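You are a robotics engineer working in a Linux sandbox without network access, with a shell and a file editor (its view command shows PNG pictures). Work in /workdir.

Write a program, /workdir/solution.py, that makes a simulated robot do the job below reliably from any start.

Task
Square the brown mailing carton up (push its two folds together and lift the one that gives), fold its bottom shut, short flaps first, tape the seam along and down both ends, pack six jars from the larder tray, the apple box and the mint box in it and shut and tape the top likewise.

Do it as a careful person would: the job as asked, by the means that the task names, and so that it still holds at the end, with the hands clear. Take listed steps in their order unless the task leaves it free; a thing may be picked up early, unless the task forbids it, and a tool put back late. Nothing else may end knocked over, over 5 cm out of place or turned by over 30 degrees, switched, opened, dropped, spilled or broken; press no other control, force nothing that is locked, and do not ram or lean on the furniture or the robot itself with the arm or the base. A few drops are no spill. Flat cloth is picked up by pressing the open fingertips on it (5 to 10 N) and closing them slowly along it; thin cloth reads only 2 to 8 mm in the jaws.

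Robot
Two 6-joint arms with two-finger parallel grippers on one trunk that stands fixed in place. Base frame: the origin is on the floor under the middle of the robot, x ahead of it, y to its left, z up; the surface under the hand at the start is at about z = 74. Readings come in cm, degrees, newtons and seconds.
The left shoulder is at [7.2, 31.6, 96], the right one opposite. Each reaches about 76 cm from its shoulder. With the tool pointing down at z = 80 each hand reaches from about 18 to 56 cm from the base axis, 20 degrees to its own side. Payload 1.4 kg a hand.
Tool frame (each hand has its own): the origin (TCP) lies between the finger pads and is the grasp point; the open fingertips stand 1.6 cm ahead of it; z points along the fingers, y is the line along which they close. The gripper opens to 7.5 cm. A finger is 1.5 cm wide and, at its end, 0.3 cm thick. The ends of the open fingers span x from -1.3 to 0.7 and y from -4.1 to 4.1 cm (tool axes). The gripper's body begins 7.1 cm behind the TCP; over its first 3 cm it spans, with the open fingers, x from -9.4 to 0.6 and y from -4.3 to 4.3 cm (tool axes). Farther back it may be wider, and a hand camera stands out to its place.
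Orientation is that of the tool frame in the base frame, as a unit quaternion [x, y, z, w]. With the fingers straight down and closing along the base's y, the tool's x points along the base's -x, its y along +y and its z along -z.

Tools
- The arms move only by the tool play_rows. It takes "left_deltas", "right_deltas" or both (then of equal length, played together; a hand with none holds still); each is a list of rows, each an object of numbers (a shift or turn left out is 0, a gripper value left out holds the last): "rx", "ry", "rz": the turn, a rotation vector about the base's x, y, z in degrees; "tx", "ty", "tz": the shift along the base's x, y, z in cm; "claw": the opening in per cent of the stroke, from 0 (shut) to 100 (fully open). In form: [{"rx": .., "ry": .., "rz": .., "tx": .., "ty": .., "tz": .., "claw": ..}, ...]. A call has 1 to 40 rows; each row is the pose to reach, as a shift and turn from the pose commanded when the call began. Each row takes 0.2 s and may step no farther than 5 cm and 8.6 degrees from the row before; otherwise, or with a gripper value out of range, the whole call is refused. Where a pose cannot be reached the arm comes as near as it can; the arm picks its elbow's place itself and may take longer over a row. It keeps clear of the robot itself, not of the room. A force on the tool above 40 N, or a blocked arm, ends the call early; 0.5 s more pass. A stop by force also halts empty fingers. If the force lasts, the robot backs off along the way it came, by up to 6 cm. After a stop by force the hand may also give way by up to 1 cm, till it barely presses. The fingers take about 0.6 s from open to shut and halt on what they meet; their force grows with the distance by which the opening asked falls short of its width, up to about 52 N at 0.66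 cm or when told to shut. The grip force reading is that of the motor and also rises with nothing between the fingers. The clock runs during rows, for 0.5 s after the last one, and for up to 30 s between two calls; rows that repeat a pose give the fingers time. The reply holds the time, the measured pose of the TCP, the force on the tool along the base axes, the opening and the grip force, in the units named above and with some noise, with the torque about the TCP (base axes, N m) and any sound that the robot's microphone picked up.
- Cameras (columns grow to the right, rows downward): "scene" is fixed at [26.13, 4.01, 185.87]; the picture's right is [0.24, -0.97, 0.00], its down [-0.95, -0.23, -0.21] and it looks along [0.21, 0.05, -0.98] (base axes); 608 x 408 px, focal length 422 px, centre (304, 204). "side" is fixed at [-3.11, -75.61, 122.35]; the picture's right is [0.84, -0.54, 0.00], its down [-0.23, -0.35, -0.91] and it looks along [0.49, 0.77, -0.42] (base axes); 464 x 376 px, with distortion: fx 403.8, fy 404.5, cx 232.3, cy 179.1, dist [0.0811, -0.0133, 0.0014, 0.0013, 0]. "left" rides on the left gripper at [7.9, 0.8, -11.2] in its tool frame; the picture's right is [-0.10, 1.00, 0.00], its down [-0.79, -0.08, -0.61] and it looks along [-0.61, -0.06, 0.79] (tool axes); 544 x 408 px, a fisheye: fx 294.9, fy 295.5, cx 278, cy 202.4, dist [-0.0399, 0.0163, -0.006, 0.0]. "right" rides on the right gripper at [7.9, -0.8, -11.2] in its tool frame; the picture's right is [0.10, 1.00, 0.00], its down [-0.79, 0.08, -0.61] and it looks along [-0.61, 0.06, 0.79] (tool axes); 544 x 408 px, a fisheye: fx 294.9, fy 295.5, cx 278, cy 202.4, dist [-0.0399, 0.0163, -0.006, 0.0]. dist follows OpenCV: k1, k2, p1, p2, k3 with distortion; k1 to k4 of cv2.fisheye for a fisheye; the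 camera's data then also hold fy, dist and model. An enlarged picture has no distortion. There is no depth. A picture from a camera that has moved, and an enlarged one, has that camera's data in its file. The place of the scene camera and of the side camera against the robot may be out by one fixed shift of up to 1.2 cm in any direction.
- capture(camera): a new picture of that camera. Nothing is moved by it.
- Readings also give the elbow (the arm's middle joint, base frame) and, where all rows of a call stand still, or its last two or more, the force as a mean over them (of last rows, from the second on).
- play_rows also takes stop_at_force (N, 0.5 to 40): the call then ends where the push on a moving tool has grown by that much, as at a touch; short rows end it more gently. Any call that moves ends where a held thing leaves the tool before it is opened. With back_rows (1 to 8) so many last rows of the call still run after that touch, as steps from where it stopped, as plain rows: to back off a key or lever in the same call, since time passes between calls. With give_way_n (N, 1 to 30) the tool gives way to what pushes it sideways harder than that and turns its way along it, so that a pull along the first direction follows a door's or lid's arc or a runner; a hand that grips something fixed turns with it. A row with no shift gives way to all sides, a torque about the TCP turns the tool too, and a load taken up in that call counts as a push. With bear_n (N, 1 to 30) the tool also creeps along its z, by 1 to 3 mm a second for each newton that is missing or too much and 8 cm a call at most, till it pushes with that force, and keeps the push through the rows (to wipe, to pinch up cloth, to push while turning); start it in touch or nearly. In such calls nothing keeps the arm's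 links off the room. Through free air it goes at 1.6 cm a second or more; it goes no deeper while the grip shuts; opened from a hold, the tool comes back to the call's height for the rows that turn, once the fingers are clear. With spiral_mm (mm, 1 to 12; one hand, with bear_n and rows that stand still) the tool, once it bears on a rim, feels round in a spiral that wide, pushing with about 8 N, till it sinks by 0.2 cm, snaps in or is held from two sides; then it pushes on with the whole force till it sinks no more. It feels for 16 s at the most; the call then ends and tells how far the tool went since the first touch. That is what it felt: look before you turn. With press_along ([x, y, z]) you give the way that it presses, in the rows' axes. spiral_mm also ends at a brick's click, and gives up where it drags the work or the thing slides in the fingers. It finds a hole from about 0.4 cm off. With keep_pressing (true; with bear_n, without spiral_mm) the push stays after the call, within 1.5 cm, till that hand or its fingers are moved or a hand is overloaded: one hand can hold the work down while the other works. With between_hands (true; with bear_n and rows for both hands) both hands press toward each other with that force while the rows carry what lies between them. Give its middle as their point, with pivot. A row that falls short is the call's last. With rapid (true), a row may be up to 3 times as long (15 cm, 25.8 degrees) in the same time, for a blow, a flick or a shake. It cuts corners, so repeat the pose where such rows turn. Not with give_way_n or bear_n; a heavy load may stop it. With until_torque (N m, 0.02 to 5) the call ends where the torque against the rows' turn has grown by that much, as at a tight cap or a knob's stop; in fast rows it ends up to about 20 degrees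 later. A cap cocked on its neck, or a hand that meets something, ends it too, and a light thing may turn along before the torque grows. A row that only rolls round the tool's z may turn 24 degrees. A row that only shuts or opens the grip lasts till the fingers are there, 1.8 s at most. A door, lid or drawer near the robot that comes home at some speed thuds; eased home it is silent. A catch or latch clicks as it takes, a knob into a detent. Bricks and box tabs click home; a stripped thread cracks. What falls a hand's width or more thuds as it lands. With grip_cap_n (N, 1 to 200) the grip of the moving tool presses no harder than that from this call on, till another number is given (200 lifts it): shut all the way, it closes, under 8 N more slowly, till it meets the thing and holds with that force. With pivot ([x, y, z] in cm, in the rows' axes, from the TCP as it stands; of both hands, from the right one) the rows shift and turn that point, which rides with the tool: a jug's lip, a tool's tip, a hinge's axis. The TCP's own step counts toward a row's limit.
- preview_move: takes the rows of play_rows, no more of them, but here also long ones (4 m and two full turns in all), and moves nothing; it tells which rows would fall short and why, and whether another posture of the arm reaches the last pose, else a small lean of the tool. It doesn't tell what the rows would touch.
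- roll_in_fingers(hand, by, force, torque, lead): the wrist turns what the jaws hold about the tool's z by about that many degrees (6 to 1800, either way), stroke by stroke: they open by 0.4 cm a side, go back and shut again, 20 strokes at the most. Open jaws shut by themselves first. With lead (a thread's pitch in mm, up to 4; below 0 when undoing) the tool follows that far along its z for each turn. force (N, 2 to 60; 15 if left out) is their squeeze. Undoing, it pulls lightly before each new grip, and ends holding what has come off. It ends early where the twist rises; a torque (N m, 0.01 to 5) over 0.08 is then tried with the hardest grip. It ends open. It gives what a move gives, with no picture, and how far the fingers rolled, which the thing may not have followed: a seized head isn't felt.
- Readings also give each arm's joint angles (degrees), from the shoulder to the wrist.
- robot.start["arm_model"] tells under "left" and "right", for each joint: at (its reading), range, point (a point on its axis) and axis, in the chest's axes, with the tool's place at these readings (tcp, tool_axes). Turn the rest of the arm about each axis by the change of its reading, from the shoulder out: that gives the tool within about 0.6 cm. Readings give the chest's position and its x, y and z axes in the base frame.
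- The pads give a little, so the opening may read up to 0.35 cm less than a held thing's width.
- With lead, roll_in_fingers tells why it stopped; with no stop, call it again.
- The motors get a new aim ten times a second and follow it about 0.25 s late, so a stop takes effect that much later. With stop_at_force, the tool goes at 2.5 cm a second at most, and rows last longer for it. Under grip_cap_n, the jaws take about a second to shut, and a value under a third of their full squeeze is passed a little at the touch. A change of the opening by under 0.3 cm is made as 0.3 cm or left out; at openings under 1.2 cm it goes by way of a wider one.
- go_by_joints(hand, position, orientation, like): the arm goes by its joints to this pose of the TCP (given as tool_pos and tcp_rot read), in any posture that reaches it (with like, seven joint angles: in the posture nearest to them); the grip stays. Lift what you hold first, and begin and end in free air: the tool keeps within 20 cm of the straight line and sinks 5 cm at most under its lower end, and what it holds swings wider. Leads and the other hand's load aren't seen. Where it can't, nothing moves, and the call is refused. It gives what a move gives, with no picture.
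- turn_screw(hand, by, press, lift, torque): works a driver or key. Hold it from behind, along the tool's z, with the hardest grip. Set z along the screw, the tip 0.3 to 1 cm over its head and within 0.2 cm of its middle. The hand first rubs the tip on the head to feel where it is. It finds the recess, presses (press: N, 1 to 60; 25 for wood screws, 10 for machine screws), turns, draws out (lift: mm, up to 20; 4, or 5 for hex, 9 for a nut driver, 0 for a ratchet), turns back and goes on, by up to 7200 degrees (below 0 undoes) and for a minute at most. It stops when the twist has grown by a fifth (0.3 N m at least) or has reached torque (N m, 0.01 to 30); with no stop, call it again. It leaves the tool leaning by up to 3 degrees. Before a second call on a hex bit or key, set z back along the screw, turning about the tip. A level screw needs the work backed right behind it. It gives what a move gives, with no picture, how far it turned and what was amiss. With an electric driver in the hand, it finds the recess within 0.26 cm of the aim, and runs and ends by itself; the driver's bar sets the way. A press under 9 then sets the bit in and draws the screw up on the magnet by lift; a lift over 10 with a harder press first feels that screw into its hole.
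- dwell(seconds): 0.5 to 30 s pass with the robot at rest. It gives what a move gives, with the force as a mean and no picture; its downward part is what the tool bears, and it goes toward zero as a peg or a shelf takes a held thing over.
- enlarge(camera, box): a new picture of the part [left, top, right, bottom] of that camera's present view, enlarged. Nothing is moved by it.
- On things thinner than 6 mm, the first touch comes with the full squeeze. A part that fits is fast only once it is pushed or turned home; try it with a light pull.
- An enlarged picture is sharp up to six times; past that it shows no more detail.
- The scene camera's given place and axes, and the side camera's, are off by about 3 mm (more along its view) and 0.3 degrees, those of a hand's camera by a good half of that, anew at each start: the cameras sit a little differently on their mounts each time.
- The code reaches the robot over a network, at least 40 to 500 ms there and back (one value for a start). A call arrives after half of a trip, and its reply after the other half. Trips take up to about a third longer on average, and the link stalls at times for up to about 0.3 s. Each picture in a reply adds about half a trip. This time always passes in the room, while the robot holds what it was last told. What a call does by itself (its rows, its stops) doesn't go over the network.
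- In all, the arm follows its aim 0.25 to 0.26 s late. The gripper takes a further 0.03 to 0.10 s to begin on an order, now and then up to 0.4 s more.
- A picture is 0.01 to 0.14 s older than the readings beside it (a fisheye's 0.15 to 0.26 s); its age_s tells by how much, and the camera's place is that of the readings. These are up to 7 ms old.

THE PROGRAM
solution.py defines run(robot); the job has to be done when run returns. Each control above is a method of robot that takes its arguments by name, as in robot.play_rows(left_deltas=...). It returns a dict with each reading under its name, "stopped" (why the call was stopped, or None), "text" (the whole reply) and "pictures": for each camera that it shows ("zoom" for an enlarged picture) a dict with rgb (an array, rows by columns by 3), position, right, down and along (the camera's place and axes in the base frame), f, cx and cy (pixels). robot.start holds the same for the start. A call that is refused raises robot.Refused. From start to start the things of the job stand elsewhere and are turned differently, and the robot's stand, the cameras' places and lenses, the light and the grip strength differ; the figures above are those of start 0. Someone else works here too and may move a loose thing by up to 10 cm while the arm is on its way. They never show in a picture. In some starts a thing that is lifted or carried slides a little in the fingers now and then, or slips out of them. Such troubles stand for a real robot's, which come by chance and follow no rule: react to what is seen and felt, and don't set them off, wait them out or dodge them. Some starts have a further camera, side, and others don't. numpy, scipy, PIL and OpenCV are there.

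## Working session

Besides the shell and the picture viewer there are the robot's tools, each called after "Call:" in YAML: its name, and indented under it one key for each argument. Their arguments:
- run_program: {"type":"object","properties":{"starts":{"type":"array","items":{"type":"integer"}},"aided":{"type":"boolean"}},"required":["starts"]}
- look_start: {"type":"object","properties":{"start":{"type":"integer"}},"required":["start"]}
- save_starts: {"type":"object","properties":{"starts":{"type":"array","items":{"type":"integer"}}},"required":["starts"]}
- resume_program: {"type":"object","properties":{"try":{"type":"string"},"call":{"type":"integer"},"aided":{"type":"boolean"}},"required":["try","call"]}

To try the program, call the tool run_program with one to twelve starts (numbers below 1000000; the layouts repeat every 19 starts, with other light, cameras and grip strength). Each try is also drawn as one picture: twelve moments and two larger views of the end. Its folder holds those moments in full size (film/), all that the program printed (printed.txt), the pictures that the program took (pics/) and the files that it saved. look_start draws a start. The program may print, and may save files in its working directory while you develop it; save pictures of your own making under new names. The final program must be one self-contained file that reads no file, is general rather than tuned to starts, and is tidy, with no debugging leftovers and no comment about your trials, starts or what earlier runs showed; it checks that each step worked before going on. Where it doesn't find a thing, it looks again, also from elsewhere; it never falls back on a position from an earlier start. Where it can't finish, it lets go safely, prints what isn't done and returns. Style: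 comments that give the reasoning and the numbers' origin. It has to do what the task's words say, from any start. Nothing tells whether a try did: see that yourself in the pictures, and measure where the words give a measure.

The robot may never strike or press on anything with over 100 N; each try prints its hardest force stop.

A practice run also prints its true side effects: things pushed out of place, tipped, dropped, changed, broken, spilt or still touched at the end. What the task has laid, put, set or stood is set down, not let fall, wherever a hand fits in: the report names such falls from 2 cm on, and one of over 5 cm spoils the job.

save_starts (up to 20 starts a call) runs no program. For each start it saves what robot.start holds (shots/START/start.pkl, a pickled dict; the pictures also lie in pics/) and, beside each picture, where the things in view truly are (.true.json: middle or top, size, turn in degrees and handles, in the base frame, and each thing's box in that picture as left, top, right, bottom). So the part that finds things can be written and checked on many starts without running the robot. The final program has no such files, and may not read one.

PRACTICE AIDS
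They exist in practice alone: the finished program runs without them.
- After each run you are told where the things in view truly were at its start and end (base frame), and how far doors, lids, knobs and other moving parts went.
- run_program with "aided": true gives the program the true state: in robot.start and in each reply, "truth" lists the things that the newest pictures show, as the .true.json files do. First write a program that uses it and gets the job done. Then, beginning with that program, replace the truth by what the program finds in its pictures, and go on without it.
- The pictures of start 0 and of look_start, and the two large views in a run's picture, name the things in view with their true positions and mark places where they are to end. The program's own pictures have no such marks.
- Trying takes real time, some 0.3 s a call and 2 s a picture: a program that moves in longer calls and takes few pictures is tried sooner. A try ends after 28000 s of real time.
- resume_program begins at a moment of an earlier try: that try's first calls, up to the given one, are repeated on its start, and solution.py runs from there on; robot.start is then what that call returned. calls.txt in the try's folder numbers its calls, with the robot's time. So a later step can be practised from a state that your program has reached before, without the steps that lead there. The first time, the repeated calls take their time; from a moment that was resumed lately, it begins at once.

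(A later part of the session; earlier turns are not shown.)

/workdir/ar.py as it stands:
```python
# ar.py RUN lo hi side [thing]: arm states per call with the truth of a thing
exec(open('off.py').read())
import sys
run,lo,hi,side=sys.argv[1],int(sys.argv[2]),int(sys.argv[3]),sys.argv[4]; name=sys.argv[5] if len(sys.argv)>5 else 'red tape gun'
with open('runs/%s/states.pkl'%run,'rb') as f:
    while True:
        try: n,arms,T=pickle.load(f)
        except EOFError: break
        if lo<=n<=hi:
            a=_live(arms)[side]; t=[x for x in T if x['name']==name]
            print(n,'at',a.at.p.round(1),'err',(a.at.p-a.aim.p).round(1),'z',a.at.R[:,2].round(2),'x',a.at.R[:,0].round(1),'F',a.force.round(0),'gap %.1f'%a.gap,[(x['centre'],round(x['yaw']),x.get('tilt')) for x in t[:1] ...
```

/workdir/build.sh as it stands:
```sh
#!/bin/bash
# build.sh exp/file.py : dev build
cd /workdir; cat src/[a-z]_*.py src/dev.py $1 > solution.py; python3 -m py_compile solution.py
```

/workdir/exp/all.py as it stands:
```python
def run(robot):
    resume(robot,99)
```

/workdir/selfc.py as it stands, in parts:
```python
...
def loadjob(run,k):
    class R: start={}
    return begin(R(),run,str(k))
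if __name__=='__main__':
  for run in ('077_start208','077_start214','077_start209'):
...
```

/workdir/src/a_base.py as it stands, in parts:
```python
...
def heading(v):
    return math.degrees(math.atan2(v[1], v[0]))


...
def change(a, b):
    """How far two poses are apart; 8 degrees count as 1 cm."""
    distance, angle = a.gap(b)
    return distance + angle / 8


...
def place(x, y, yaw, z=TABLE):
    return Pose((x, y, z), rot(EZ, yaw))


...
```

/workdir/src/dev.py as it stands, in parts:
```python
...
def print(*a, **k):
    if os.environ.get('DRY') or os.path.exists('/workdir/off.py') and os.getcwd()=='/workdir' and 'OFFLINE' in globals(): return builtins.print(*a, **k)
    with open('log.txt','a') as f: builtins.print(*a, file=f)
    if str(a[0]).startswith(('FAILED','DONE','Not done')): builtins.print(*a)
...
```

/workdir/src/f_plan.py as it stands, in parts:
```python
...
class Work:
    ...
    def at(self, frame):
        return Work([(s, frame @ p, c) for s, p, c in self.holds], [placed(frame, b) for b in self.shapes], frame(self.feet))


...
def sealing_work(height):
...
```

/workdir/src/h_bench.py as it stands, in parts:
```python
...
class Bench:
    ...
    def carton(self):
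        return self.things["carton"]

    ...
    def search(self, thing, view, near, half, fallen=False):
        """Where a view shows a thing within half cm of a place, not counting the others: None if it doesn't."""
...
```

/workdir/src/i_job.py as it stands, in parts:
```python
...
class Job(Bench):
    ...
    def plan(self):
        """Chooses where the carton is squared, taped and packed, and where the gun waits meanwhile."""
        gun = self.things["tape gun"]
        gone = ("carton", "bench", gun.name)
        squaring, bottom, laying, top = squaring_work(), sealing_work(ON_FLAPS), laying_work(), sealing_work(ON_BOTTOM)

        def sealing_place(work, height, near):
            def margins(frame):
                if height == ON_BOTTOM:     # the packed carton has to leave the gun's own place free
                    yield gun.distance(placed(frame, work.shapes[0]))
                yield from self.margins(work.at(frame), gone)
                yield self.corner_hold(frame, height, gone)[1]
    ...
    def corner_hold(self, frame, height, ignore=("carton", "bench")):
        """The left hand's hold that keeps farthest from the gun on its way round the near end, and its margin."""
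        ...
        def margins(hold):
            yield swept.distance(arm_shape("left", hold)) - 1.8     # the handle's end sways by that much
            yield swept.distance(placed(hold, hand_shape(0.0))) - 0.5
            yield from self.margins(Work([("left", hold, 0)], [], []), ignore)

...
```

View /workdir/v.png

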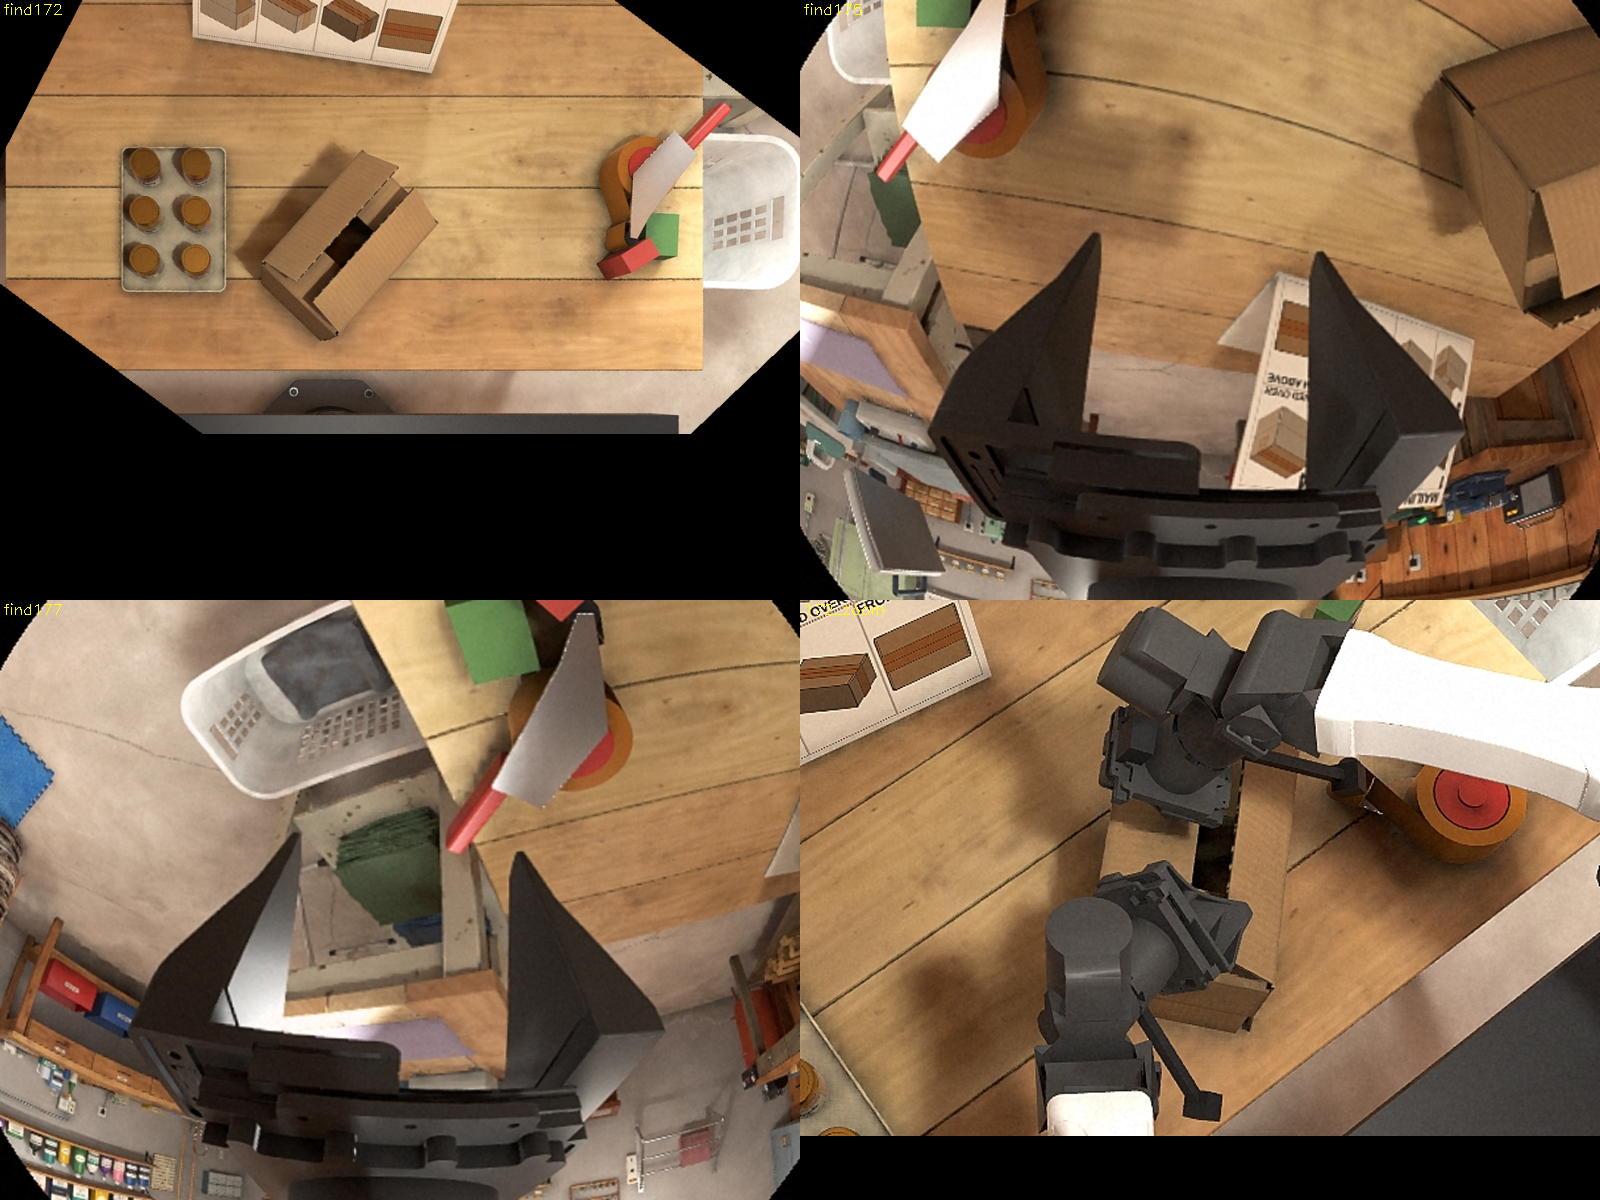

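```bash
cd /workdir && cat > /tmp/mv.py <<'E'
import glob,re
for f in sorted(glob.glob('runs/0[78][1-7]_*/log.txt')):
    if not re.search(r'/(073|077|081|084)',f): continue
    step='';mis=False;o=[]
    for l in open(f):
        if l.startswith('====='): step=l.split()[1]; mis=False
        if 'MISHAP' in l: mis=True
        m=re.search(r'^\[(\d+)\] (\d+)s (C \w+|search [a-z]+).*? moved \[\s*(\S+)\s+([^\s\]]+)',l)
        if m and not mis and (float(m[4])**2+float(m[5])**2)**.5>2.5: o.append('s%s[%s] %s (%s,%s)'%(step,m[1],m[3],m[4],m[5]))
    print(f[5:17],' | '.join(o)[:230])
E
python3 /tmp/mv.py; sed -n 1,85p src/e_world.py | grep -n "weight\|squeeze"; grep -n "def lid_drag" -A8 src/e_world.py; cat src/f_plan.py
```

```text
073_start200 s3[101] C L (-3.1,0.)
073_start201 s3[95] C L (-2.8,0.)
073_start202 s3[104] C L (-3.,0.)
073_start203 s3[91] C L (-3.1,0.)
073_start204 
073_start205 s3[113] C L (-2.7,0.)
073_start206 s3[90] C L (-3.1,0.)
073_start207 s3[111] C L (-3.3,0.)
077_start208 s3[90] C L (-2.7,0.)
077_start209 s3[91] C L (-2.8,0.)
077_start210 s3[96] C L (-3.1,0.)
077_start211 s3[96] C L (-2.9,0.)
077_start212 
077_start213 s3[96] C L (-2.9,0.)
077_start214 
077_start215 s3[85] C L (-2.7,0.)
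077_start216 s3[92] C L (-3.1,0.)
077_start217 s3[96] C L (-2.8,0.)
081_start204 s3[98] C L (-2.9,0.)
081_start208 s3[91] C L (-2.8,0.)
081_start214 s3[108] C L (-2.6,0.)
081_start217 s3[97] C L (-2.8,0.)
084_start218 s3[96] C L (-2.9,0.)
084_start219 
084_start220 s3[91] C L (-2.7,0.)
084_start221 s3[90] C L (-3.1,0.)
084_start222 s3[90] C L (-3.4,0.)
084_start223 
084_start224 s3[96] C L (-3.,0.)
084_start225 s3[90] C L (-3.4,0.)
084_start226 s3[94] C L (-3.5,0.)
084_start227 s3[91] C L (-3.2,0.)
084_start228 s3[90] C L (-3.2,0.)
084_start229 s3[95] C L (-3.1,0.)
24:    """A loose thing. Its kind has a shape (balls), a weight (N) that acts at its middle, and its rests, the proper one first.
29:    squeeze, slack = 200, 1.75
57:    weight, middle, tall, yaws = 1.5, vec(0, 0, -JAR_HEIGHT / 2), JAR_HEIGHT, range(0, 360, 30)
70:    weight, middle, tall, yaws = 0.5, vec(0, 0, -BOX[2] / 2), BOX[2], range(0, 360, 90)
72:    squeeze = 12      # light card is spoilt by a hard grip
318:def lid_drag(side):
319-    """Shut fingertips near opposite corners of the taped carton, where they have the most leverage to turn it."""
320-    s = hand_sign(side)
321-    return tip_at(vec(9 * s, -5.5 * s, ON_FLAPS + 0.25), down(-130 - 15 * s, 36))
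322-
323-
324-def pinch(side, axis, apart=0.0):
325-    """One corner of a shut hand's tips on an end wall, so that the carton can swing round the axis frame's x."""
326-    R = down(160, 60) @ rot(EZ, -90) if side == "left" else down(-40, 55) @ rot(EZ, 65)


# ------------------------------------------------------------------ planning

def best(candidates, margins, enough=2.0):
    """The first candidate with enough margin everywhere, or else the one whose least margin is greatest; and that margin."""
    found, most = None, -np.inf
    for candidate in candidates:
        least = np.inf
        for margin in margins(candidate):
            least = min(least, margin)
            if least <= most:
                break
        else:
            found, most = candidate, least
            if most >= enough:
                break
    return found, most


def places(xs, ys, yaws, near):
    """Poses on a grid at the height of a given one, the nearest to it first."""
    poses = [(x, y, yaw) for x in xs for y in ys for yaw in yaws]
    poses.sort(key=lambda p: math.hypot(p[0] - near.p[0], p[1] - near.p[1], wrap(p[2] - heading(near.R[:, 0])) / 4))
    return (place(*p, near.p[2]) for p in poses)


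class Work:
    """The room that a stage of the job takes, in the carton's frame: holds (side, pose, claw), loose shapes, and the
    points that need the bench under them."""

    def __init__(self, holds, shapes, feet):
        self.holds, self.shapes, self.feet = holds, shapes, feet

    def at(self, frame):
        return Work([(s, frame @ p, c) for s, p, c in self.holds], [placed(frame, b) for b in self.shapes], frame(self.feet))


def squaring_work():
    holds = [("left", left_stop(1.2), 0), ("right", right_lift(2, 1.2), 100)] + [("right", right_lift(a), 100) for a in (50, 90)]
    holds += [("right", right_straddle(a), 100) for a in (92, 132)] + [(s, drag(s), 0) for s in SIDES]
    wall = lattice((-FLAT_WIDE / 2, -WIDE, 0), (FLAT_WIDE / 2, 0, 0))
    shapes = [lattice((-FLAT_WIDE / 2, -FLAT_LONG / 2, 0.5), (FLAT_WIDE / 2, FLAT_LONG / 2, 0.5)),
              placed(Pose((0, FLAT_LONG / 2, 0), rot(EX, -135)), wall)]
    return Work(holds, shapes, brick((-6, -FLAT_LONG / 2, 0), (6, FLAT_LONG / 2, 0)))


def raising_work(carton, goal, slant):
    path = raising(carton, goal, slant)
    poses = [path[0].shifted(-5 * path[0].R[:, 2]), *path[::2], goal @ flap_hold(carton.height, slant, 0)]
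    return Work([("left", p, 60) for p in poses], [], [])


def sealing_work(height):
    guns = [gun_at(height, *p) for p in ((-16, -5, -10), (-10, 1.7, 0), (8, 1.2, 25), (12.55, -5, 50), (12.55, -5, 26))]
    holds = [("right", short_fold(f, height, a), 0) for f in (NEAR, FAR) for a in (0, 45, 105)]
    holds += [("left", fork(f, height, a)[0], 60) for f in (FIRST, SECOND) for a in (0, 52, 90)]
    holds += [("right", bar(height, 0), 0), ("right", bar(height, 6), 0), ("right", pin(height), 0)]
    holds += [("right", g @ TAPE_GRIP, 30) for g in guns]
    holds += [("right", pose, 0) for pose in spreading(height)]
    if height == ON_BOTTOM:
        for k, slot in enumerate(SLOTS):
            hold = slot_pose(slot, JAR_HEIGHT if k < 6 else BOX[2]) @ top_grip(0, slot.lean)
            holds += [("left" if k < 6 else "right", hold.shifted(rise * EZ), 75) for rise in (0, 6)]
    body = lattice((-11.4, -7.9, 0), (11.4, 7.9, height + FLAP), 2.5)
    return Work(holds, [body] + [placed(g, Gun.balls) for g in guns], brick((-7, -3.5, 0), (7, 3.5, 0)) * (1.25 if height == ON_FLAPS else 1))


def laying_work():
    """In the frame of the spot over which the carton is laid down."""
    first, raised, last = BEFORE_PINCH @ Pose(PINCH), Pose((0, 3, PINCH_CLEAR)), Pose((0, 0, PINCH_LYING))
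    holds = [(s, p, 0) for s in SIDES for p in (BEFORE_PINCH @ lid_drag(s), beside_pinch(s, first), pinch(s, raised),
                                                pinch(s, last), beside_pinch(s, last))]
    return Work(holds, [lattice((-11.4, -9, 0), (11.4, 15, 18), 2.5)], brick((-8.7, -6, 0), (8.7, 3.4, 0)))
```

```bash
cd /workdir && grep -B14 "343. play_rows" runs/084_start224/log.txt | grep -v fits | cut -c1-200; OMP_NUM_THREADS=1 python3 ar.py 084_start224 334 349 left | cut -c1-130; grep -n "^34[0-4]" runs/084_start224/calls.txt | cut -c1-250; grep -h "LIMIT" runs/084_start2{18,19,20,21,23,27,28}/log.txt | cut -c1-110 | head
```

```text
[316] 669s C U at (39.4 -0.1 139) moved [-0. -0.  0.] 0 s 28/0.17 A [0, 0, 0, 0] sk 0 
  [318] LIMIT left room -7.5 at row 5/7 [45.76 -0.25 88.97] [ 43.  67.  21.  93.  94. -94.]
  [319] LIMIT left room -2.2 at row 0/5 [45.76 -0.25 87.57] [ 43.  67.  24.  90.  94. -94.]
  [324] LIMIT left room -7.5 at row 2/8 [45.76 -0.25 88.97] [ 43.  67.  21.  93.  94. -94.]
[325] 691s search jar 3  fisheye moved [-0.3 -0.3] up [0. 0. 1.] 
[325] 691s packed jar 3 [-0.    0.44  0.  ]
CHECKPOINT 12 call 326 time 692.2
===== 13 pack jar 6 call 326 t 692
[326] 692s shift jar 4 25 True 3.28 ('left', array([41. , 45. , 77.7]), array([0., 0., 1.]))
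[328] 699s search jar 4  fisheye moved [-0.   0.1] up [0. 0. 1.] 
[340] 720s search jar 4  fisheye moved [-0.1 -0.2] up [0. 0. 1.] 
  [343] play_rows STOPPED: stopped in row 1 (left hand): the force on the tool passed its limit at 40 N (the readings
334 at [40.7 45.1 81.7] err [0.2 0.1 0.2] z [ 0.35 -0.   -0.94] x [-0.9 -0.  -0.3] F [ 0.  0. -1.] gap 4.9 []
335 at [40.6 45.  80.7] err [ 0.  -0.   0.4] z [ 0.34 -0.   -0.94] x [-0.9 -0.  -0.3] F [-3. -1.  8.] gap 4.9 []
336 at [40.7 45.  80.6] err [0.1 0.  0.2] z [ 0.34 -0.   -0.94] x [-0.9 -0.  -0.3] F [-0. -0.  2.] gap 7.0 []
337 at [40.6 45.  83.3] err [ 0.  -0.  -0.1] z [ 0.34 -0.   -0.94] x [-0.9 -0.  -0.3] F [-2. -1. -2.] gap 7.0 []
338 at [40.7 45.  87.2] err [ 0.2  0.  -0.1] z [ 0.34 -0.   -0.94] x [-0.9 -0.  -0.3] F [ 1.  1. -1.] gap 7.0 []
339 at [41. 45. 88.] err [0.3 0.  0.2] z [-0.05 -0.   -1.  ] x [-1. -0.  0.] F [2. 1. 1.] gap 7.5 []
340 at [41. 45. 88.] err [0.3 0.  0.2] z [-0.05 -0.   -1.  ] x [-1. -0.  0.] F [2. 1. 1.] gap 7.5 []
341 at [40.8 44.8 84.5] err [ 0.2 -0.   0.2] z [-0.05 -0.   -1.  ] x [-1. -0.  0.] F [1. 1. 1.] gap 7.5 []
342 at [41.  44.9 81. ] err [0.3 0.1 0.2] z [-0.05 -0.   -1.  ] x [-1. -0.  0.] F [0. 1. 1.] gap 7.5 []
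343 at [40.8 44.9 81. ] err [0.2 0.1 0.2] z [-0.05 -0.   -1.  ] x [-1.  -0.   0.1] F [-4. -1.  1.] gap 4.7 []
344 at [40.9 45.  81. ] err [0.1 0.  0. ] z [-0.05 -0.   -1.  ] x [-1.  -0.   0.1] F [-2. -0.  1.] gap 4.7 []
345 at [40.9 45.  81.1] err [0.1 0.  0. ] z [-0.05 -0.   -1.  ] x [-1.  -0.   0.1] F [-2. -0.  2.] gap 4.7 []
346 at [40.9 45.  81.1] err [0.1 0.  0. ] z [-0.05 -0.   -1.  ] x [-1.  -0.   0.1] F [-1. -1.  1.] gap 4.7 []
347 at [40.8 44.8 80.9] err [-0.1 -0.1 -0.1] z [-0.05 -0.   -1.  ] x [-1.  -0.   0.1] F [ 1.  0. -1.] gap 5.9 []
348 at [40.8 44.8 83.3] err [-0.1 -0.1 -0.2] z [-0.06 -0.   -1.  ] x [-1.  -0.   0.1] F [-0.  1. -1.] gap 5.9 []
349 at [27.1 42.4 99.9] err [ 0.1  0.4 -0.1] z [ 0.25  0.09 -0.97] x [-0.9 -0.3 -0.3] F [2. 0. 1.] gap 5.9 []
340:340 720.3 s capture
341:341 721.6 s play_rows
342:342 724.0 s play_rows
343:343 725.1 s play_rows
344:344 726.5 s play_rows
  [135] LIMIT right room 0.4 at row 3/15 [ 41.51 -11.83  98.73] [13. 36. 62. 84. 63. 40.]
  [121] LIMIT right room -0.1 at row 3/31 [ 41.43  -9.13 108.67] [ 48.  28.  56.  88. 119. -82.]
  [239] LIMIT left room 0.4 at row 7/8 [35.87 -0.44 99.29] [38. 34. 57. 88. 88. 96.]
  [267] LIMIT left room -5.6 at row 5/7 [40.37  4.33 88.99] [ 43.  60.  37.  94.  98. -45.]
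  [268] LIMIT left room -1.9 at row 0/5 [40.37  4.33 87.59] [ 43.  59.  41.  90.  98. -45.]
  [273] LIMIT left room -5.1 at row 2/8 [40.37  4.33 88.99] [ 43.  60.  37.  93.  98. -45.]
  [284] LIMIT left room -9.3 at row 5/7 [39.91 -0.27 88.95] [40. 67. 21. 95. 91.  6.]
  [285] LIMIT left room -5.7 at row 0/5 [39.91 -0.27 87.55] [40. 68. 21. 94. 91.  6.]
  [290] LIMIT left room -9.3 at row 2/8 [39.91 -0.27 88.95] [40. 67. 21. 95. 91.  6.]
  [300] LIMIT left room 0.3 at row 2/28 [52.04 21.77 96.82] [ 4. 48. 39. 88. 87. 79.]
```

```bash
cd /workdir && cat > /tmp/m.py <<'E'
exec(open('/workdir/selfc.py').read().split("if __name__")[0])
import glob
def marg(job,pose):
    h=job.carton.height; gone=("carton","bench","tape gun")
    w=sealing_work(h); w.holds=[x for x in w.holds][:20]
    return min(job.margins(w.at(pose),gone)), job.corner_hold(pose,h,gone)[1]
for r in sorted(glob.glob('runs/084*')+glob.glob('runs/081*')):
    o=r[5:]
    for k in (5,16):
        if not os.path.exists(r+'/ck_%d.pkl'%k): continue
        job=loadjob(r[5:],k); P=job.carton.pose; G=job.standing if k==5 else job.upright
        o+='  plan (%.0f %.0f %.0f) is (%.1f %.1f %.0f) ch %.1f m %.1f %.1f'%(*G.p[:2],heading(G.R[:,0]),*P.p[:2],heading(P.R[:,0]),change(P,G),*marg(job,P))
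    print(o)
job=loadjob('084_start224',16)
print([np.round(marg(job,place(*p)),1) for p in ((41.9,11.1,116),(44.3,6.4,102),(41,4,125),(41,-2,112),(45,-2,130),(36,-2,130),(40,-9,130),(40,-2,148))])
E
./build.sh exp/all.py; OMP_NUM_THREADS=1 python3 /tmp/m.py; grep -n "def change" -A5 src/a_base.py; grep -n "def eased" -A16 src/a_base.py
```

```text
081_start204  plan (40 -8 126) is (40.2 -6.0 123) ch 2.5 m 3.4 0.5  plan (40 -1 134) is (40.8 0.3 131) ch 1.9 m 3.2 1.3
081_start208  plan (41 -6 130) is (42.3 -5.4 135) ch 2.0 m 0.3 2.9  plan (40 -3 130) is (40.5 -4.3 130) ch 1.4 m 3.1 2.9
081_start214  plan (42 -7 130) is (42.7 -7.5 134) ch 1.4 m 0.9 2.9  plan (40 -2 130) is (40.7 -3.1 131) ch 1.4 m 3.2 2.6
081_start217  plan (40 -8 126) is (42.0 -7.1 128) ch 2.4 m 1.8 2.1  plan (40 -2 134) is (41.6 -1.9 136) ch 1.8 m 3.2 2.9
084_start218  plan (45 -12 126) is (46.3 -11.7 132) ch 2.1 m -0.1 2.9  plan (43 1 134) is (43.9 0.6 135) ch 1.2 m 2.6 2.3
084_start219  plan (42 -7 130) is (42.7 -6.4 128) ch 1.2 m 2.6 1.8  plan (40 -3 130) is (40.7 -3.1 131) ch 0.9 m 3.2 2.6
084_start220  plan (42 -7 130) is (43.4 -6.0 129) ch 1.7 m 2.0 1.9  plan (39 0 138) is (39.9 -0.1 139) ch 1.1 m 2.2 2.4
084_start221  plan (41 -6 130) is (41.1 -5.7 131) ch 0.5 m 1.7 2.8  plan (40 -2 130) is (40.1 -2.1 129) ch 0.2 m 2.9 2.1
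084_start222  plan (42 -7 130) is (42.5 -6.6 134) ch 1.1 m 0.9 2.9
084_start223  plan (40 -8 126) is (41.1 -8.5 126) ch 1.3 m 2.7 1.9  plan (41 -3 126) is (41.7 -3.9 126) ch 1.1 m 4.5 2.2
084_start224  plan (42 -7 130) is (42.7 -6.7 132) ch 1.1 m 1.5 2.9  plan (39 0 138) is (39.7 -0.7 141) ch 1.4 m 2.0 2.9
084_start225  plan (42 -7 130) is (42.6 -6.9 130) ch 0.7 m 2.5 2.3
084_start226  plan (42 -7 130) is (43.4 -8.2 139) ch 2.9 m 0.6 2.9  plan (40 -2 130) is (44.2 6.3 103) ch 12.7 m -3.4 -7.9
084_start227  plan (40 -8 126) is (41.1 -7.8 126) ch 1.1 m 2.2 1.9  plan (40 -2 134) is (40.4 -2.0 133) ch 0.6 m 2.8 2.3
084_start228  plan (41 -7 130) is (42.2 -6.5 134) ch 1.8 m 0.7 2.9  plan (39 -3 130) is (38.8 -3.3 130) ch 0.4 m 2.0 2.1
084_start229  plan (42 -7 130) is (42.9 -7.3 133) ch 1.4 m 1.6 2.9
[array([-7.1, -7.1]), array([-7.3, -7.3]), array([ 3. , -1.8]), array([ 1.7, -1.4]), array([4.6, 2.7]), array([1.4, 0.7]), array([1.9, 2.9]), array([0.8, 2.9])]
99:def change(a, b):
100-    """How far two poses are apart; 8 degrees count as 1 cm."""
101-    distance, angle = a.gap(b)
102-    return distance + angle / 8
103-
104-
190:def eased(side, pose, about=None, room=6):
191-    """The pose, with the fingers tipped away from the shoulder as far as it takes to reach it."""
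192-    across = level(90 + heading(pose.p - vec(6, 30 * hand_sign(side), 0)))
193-    poses = [pose.turned(across, -lean, about) for lean in range(0, 61, 4)]
194-    return max(poses, key=lambda p: min(solve_arm(side, p)[1], room))
195-
196-
197-# -------------------------------------------------------------------- shapes
198-
199-def chain(a, b, radius):
200-    """Balls (rows of x, y, z, radius) along a line."""
201-    n = 2 + int(np.linalg.norm(np.subtract(b, a)) / max(radius, 1.0))
202-    return np.column_stack([np.linspace(a, b, n), np.full(n, radius)])
203-
204-
205-def ring(middle, radius, n, size):
206-    return np.array([[*(middle + radius * level(360 * k / n)), size] for k in range(n)])
```

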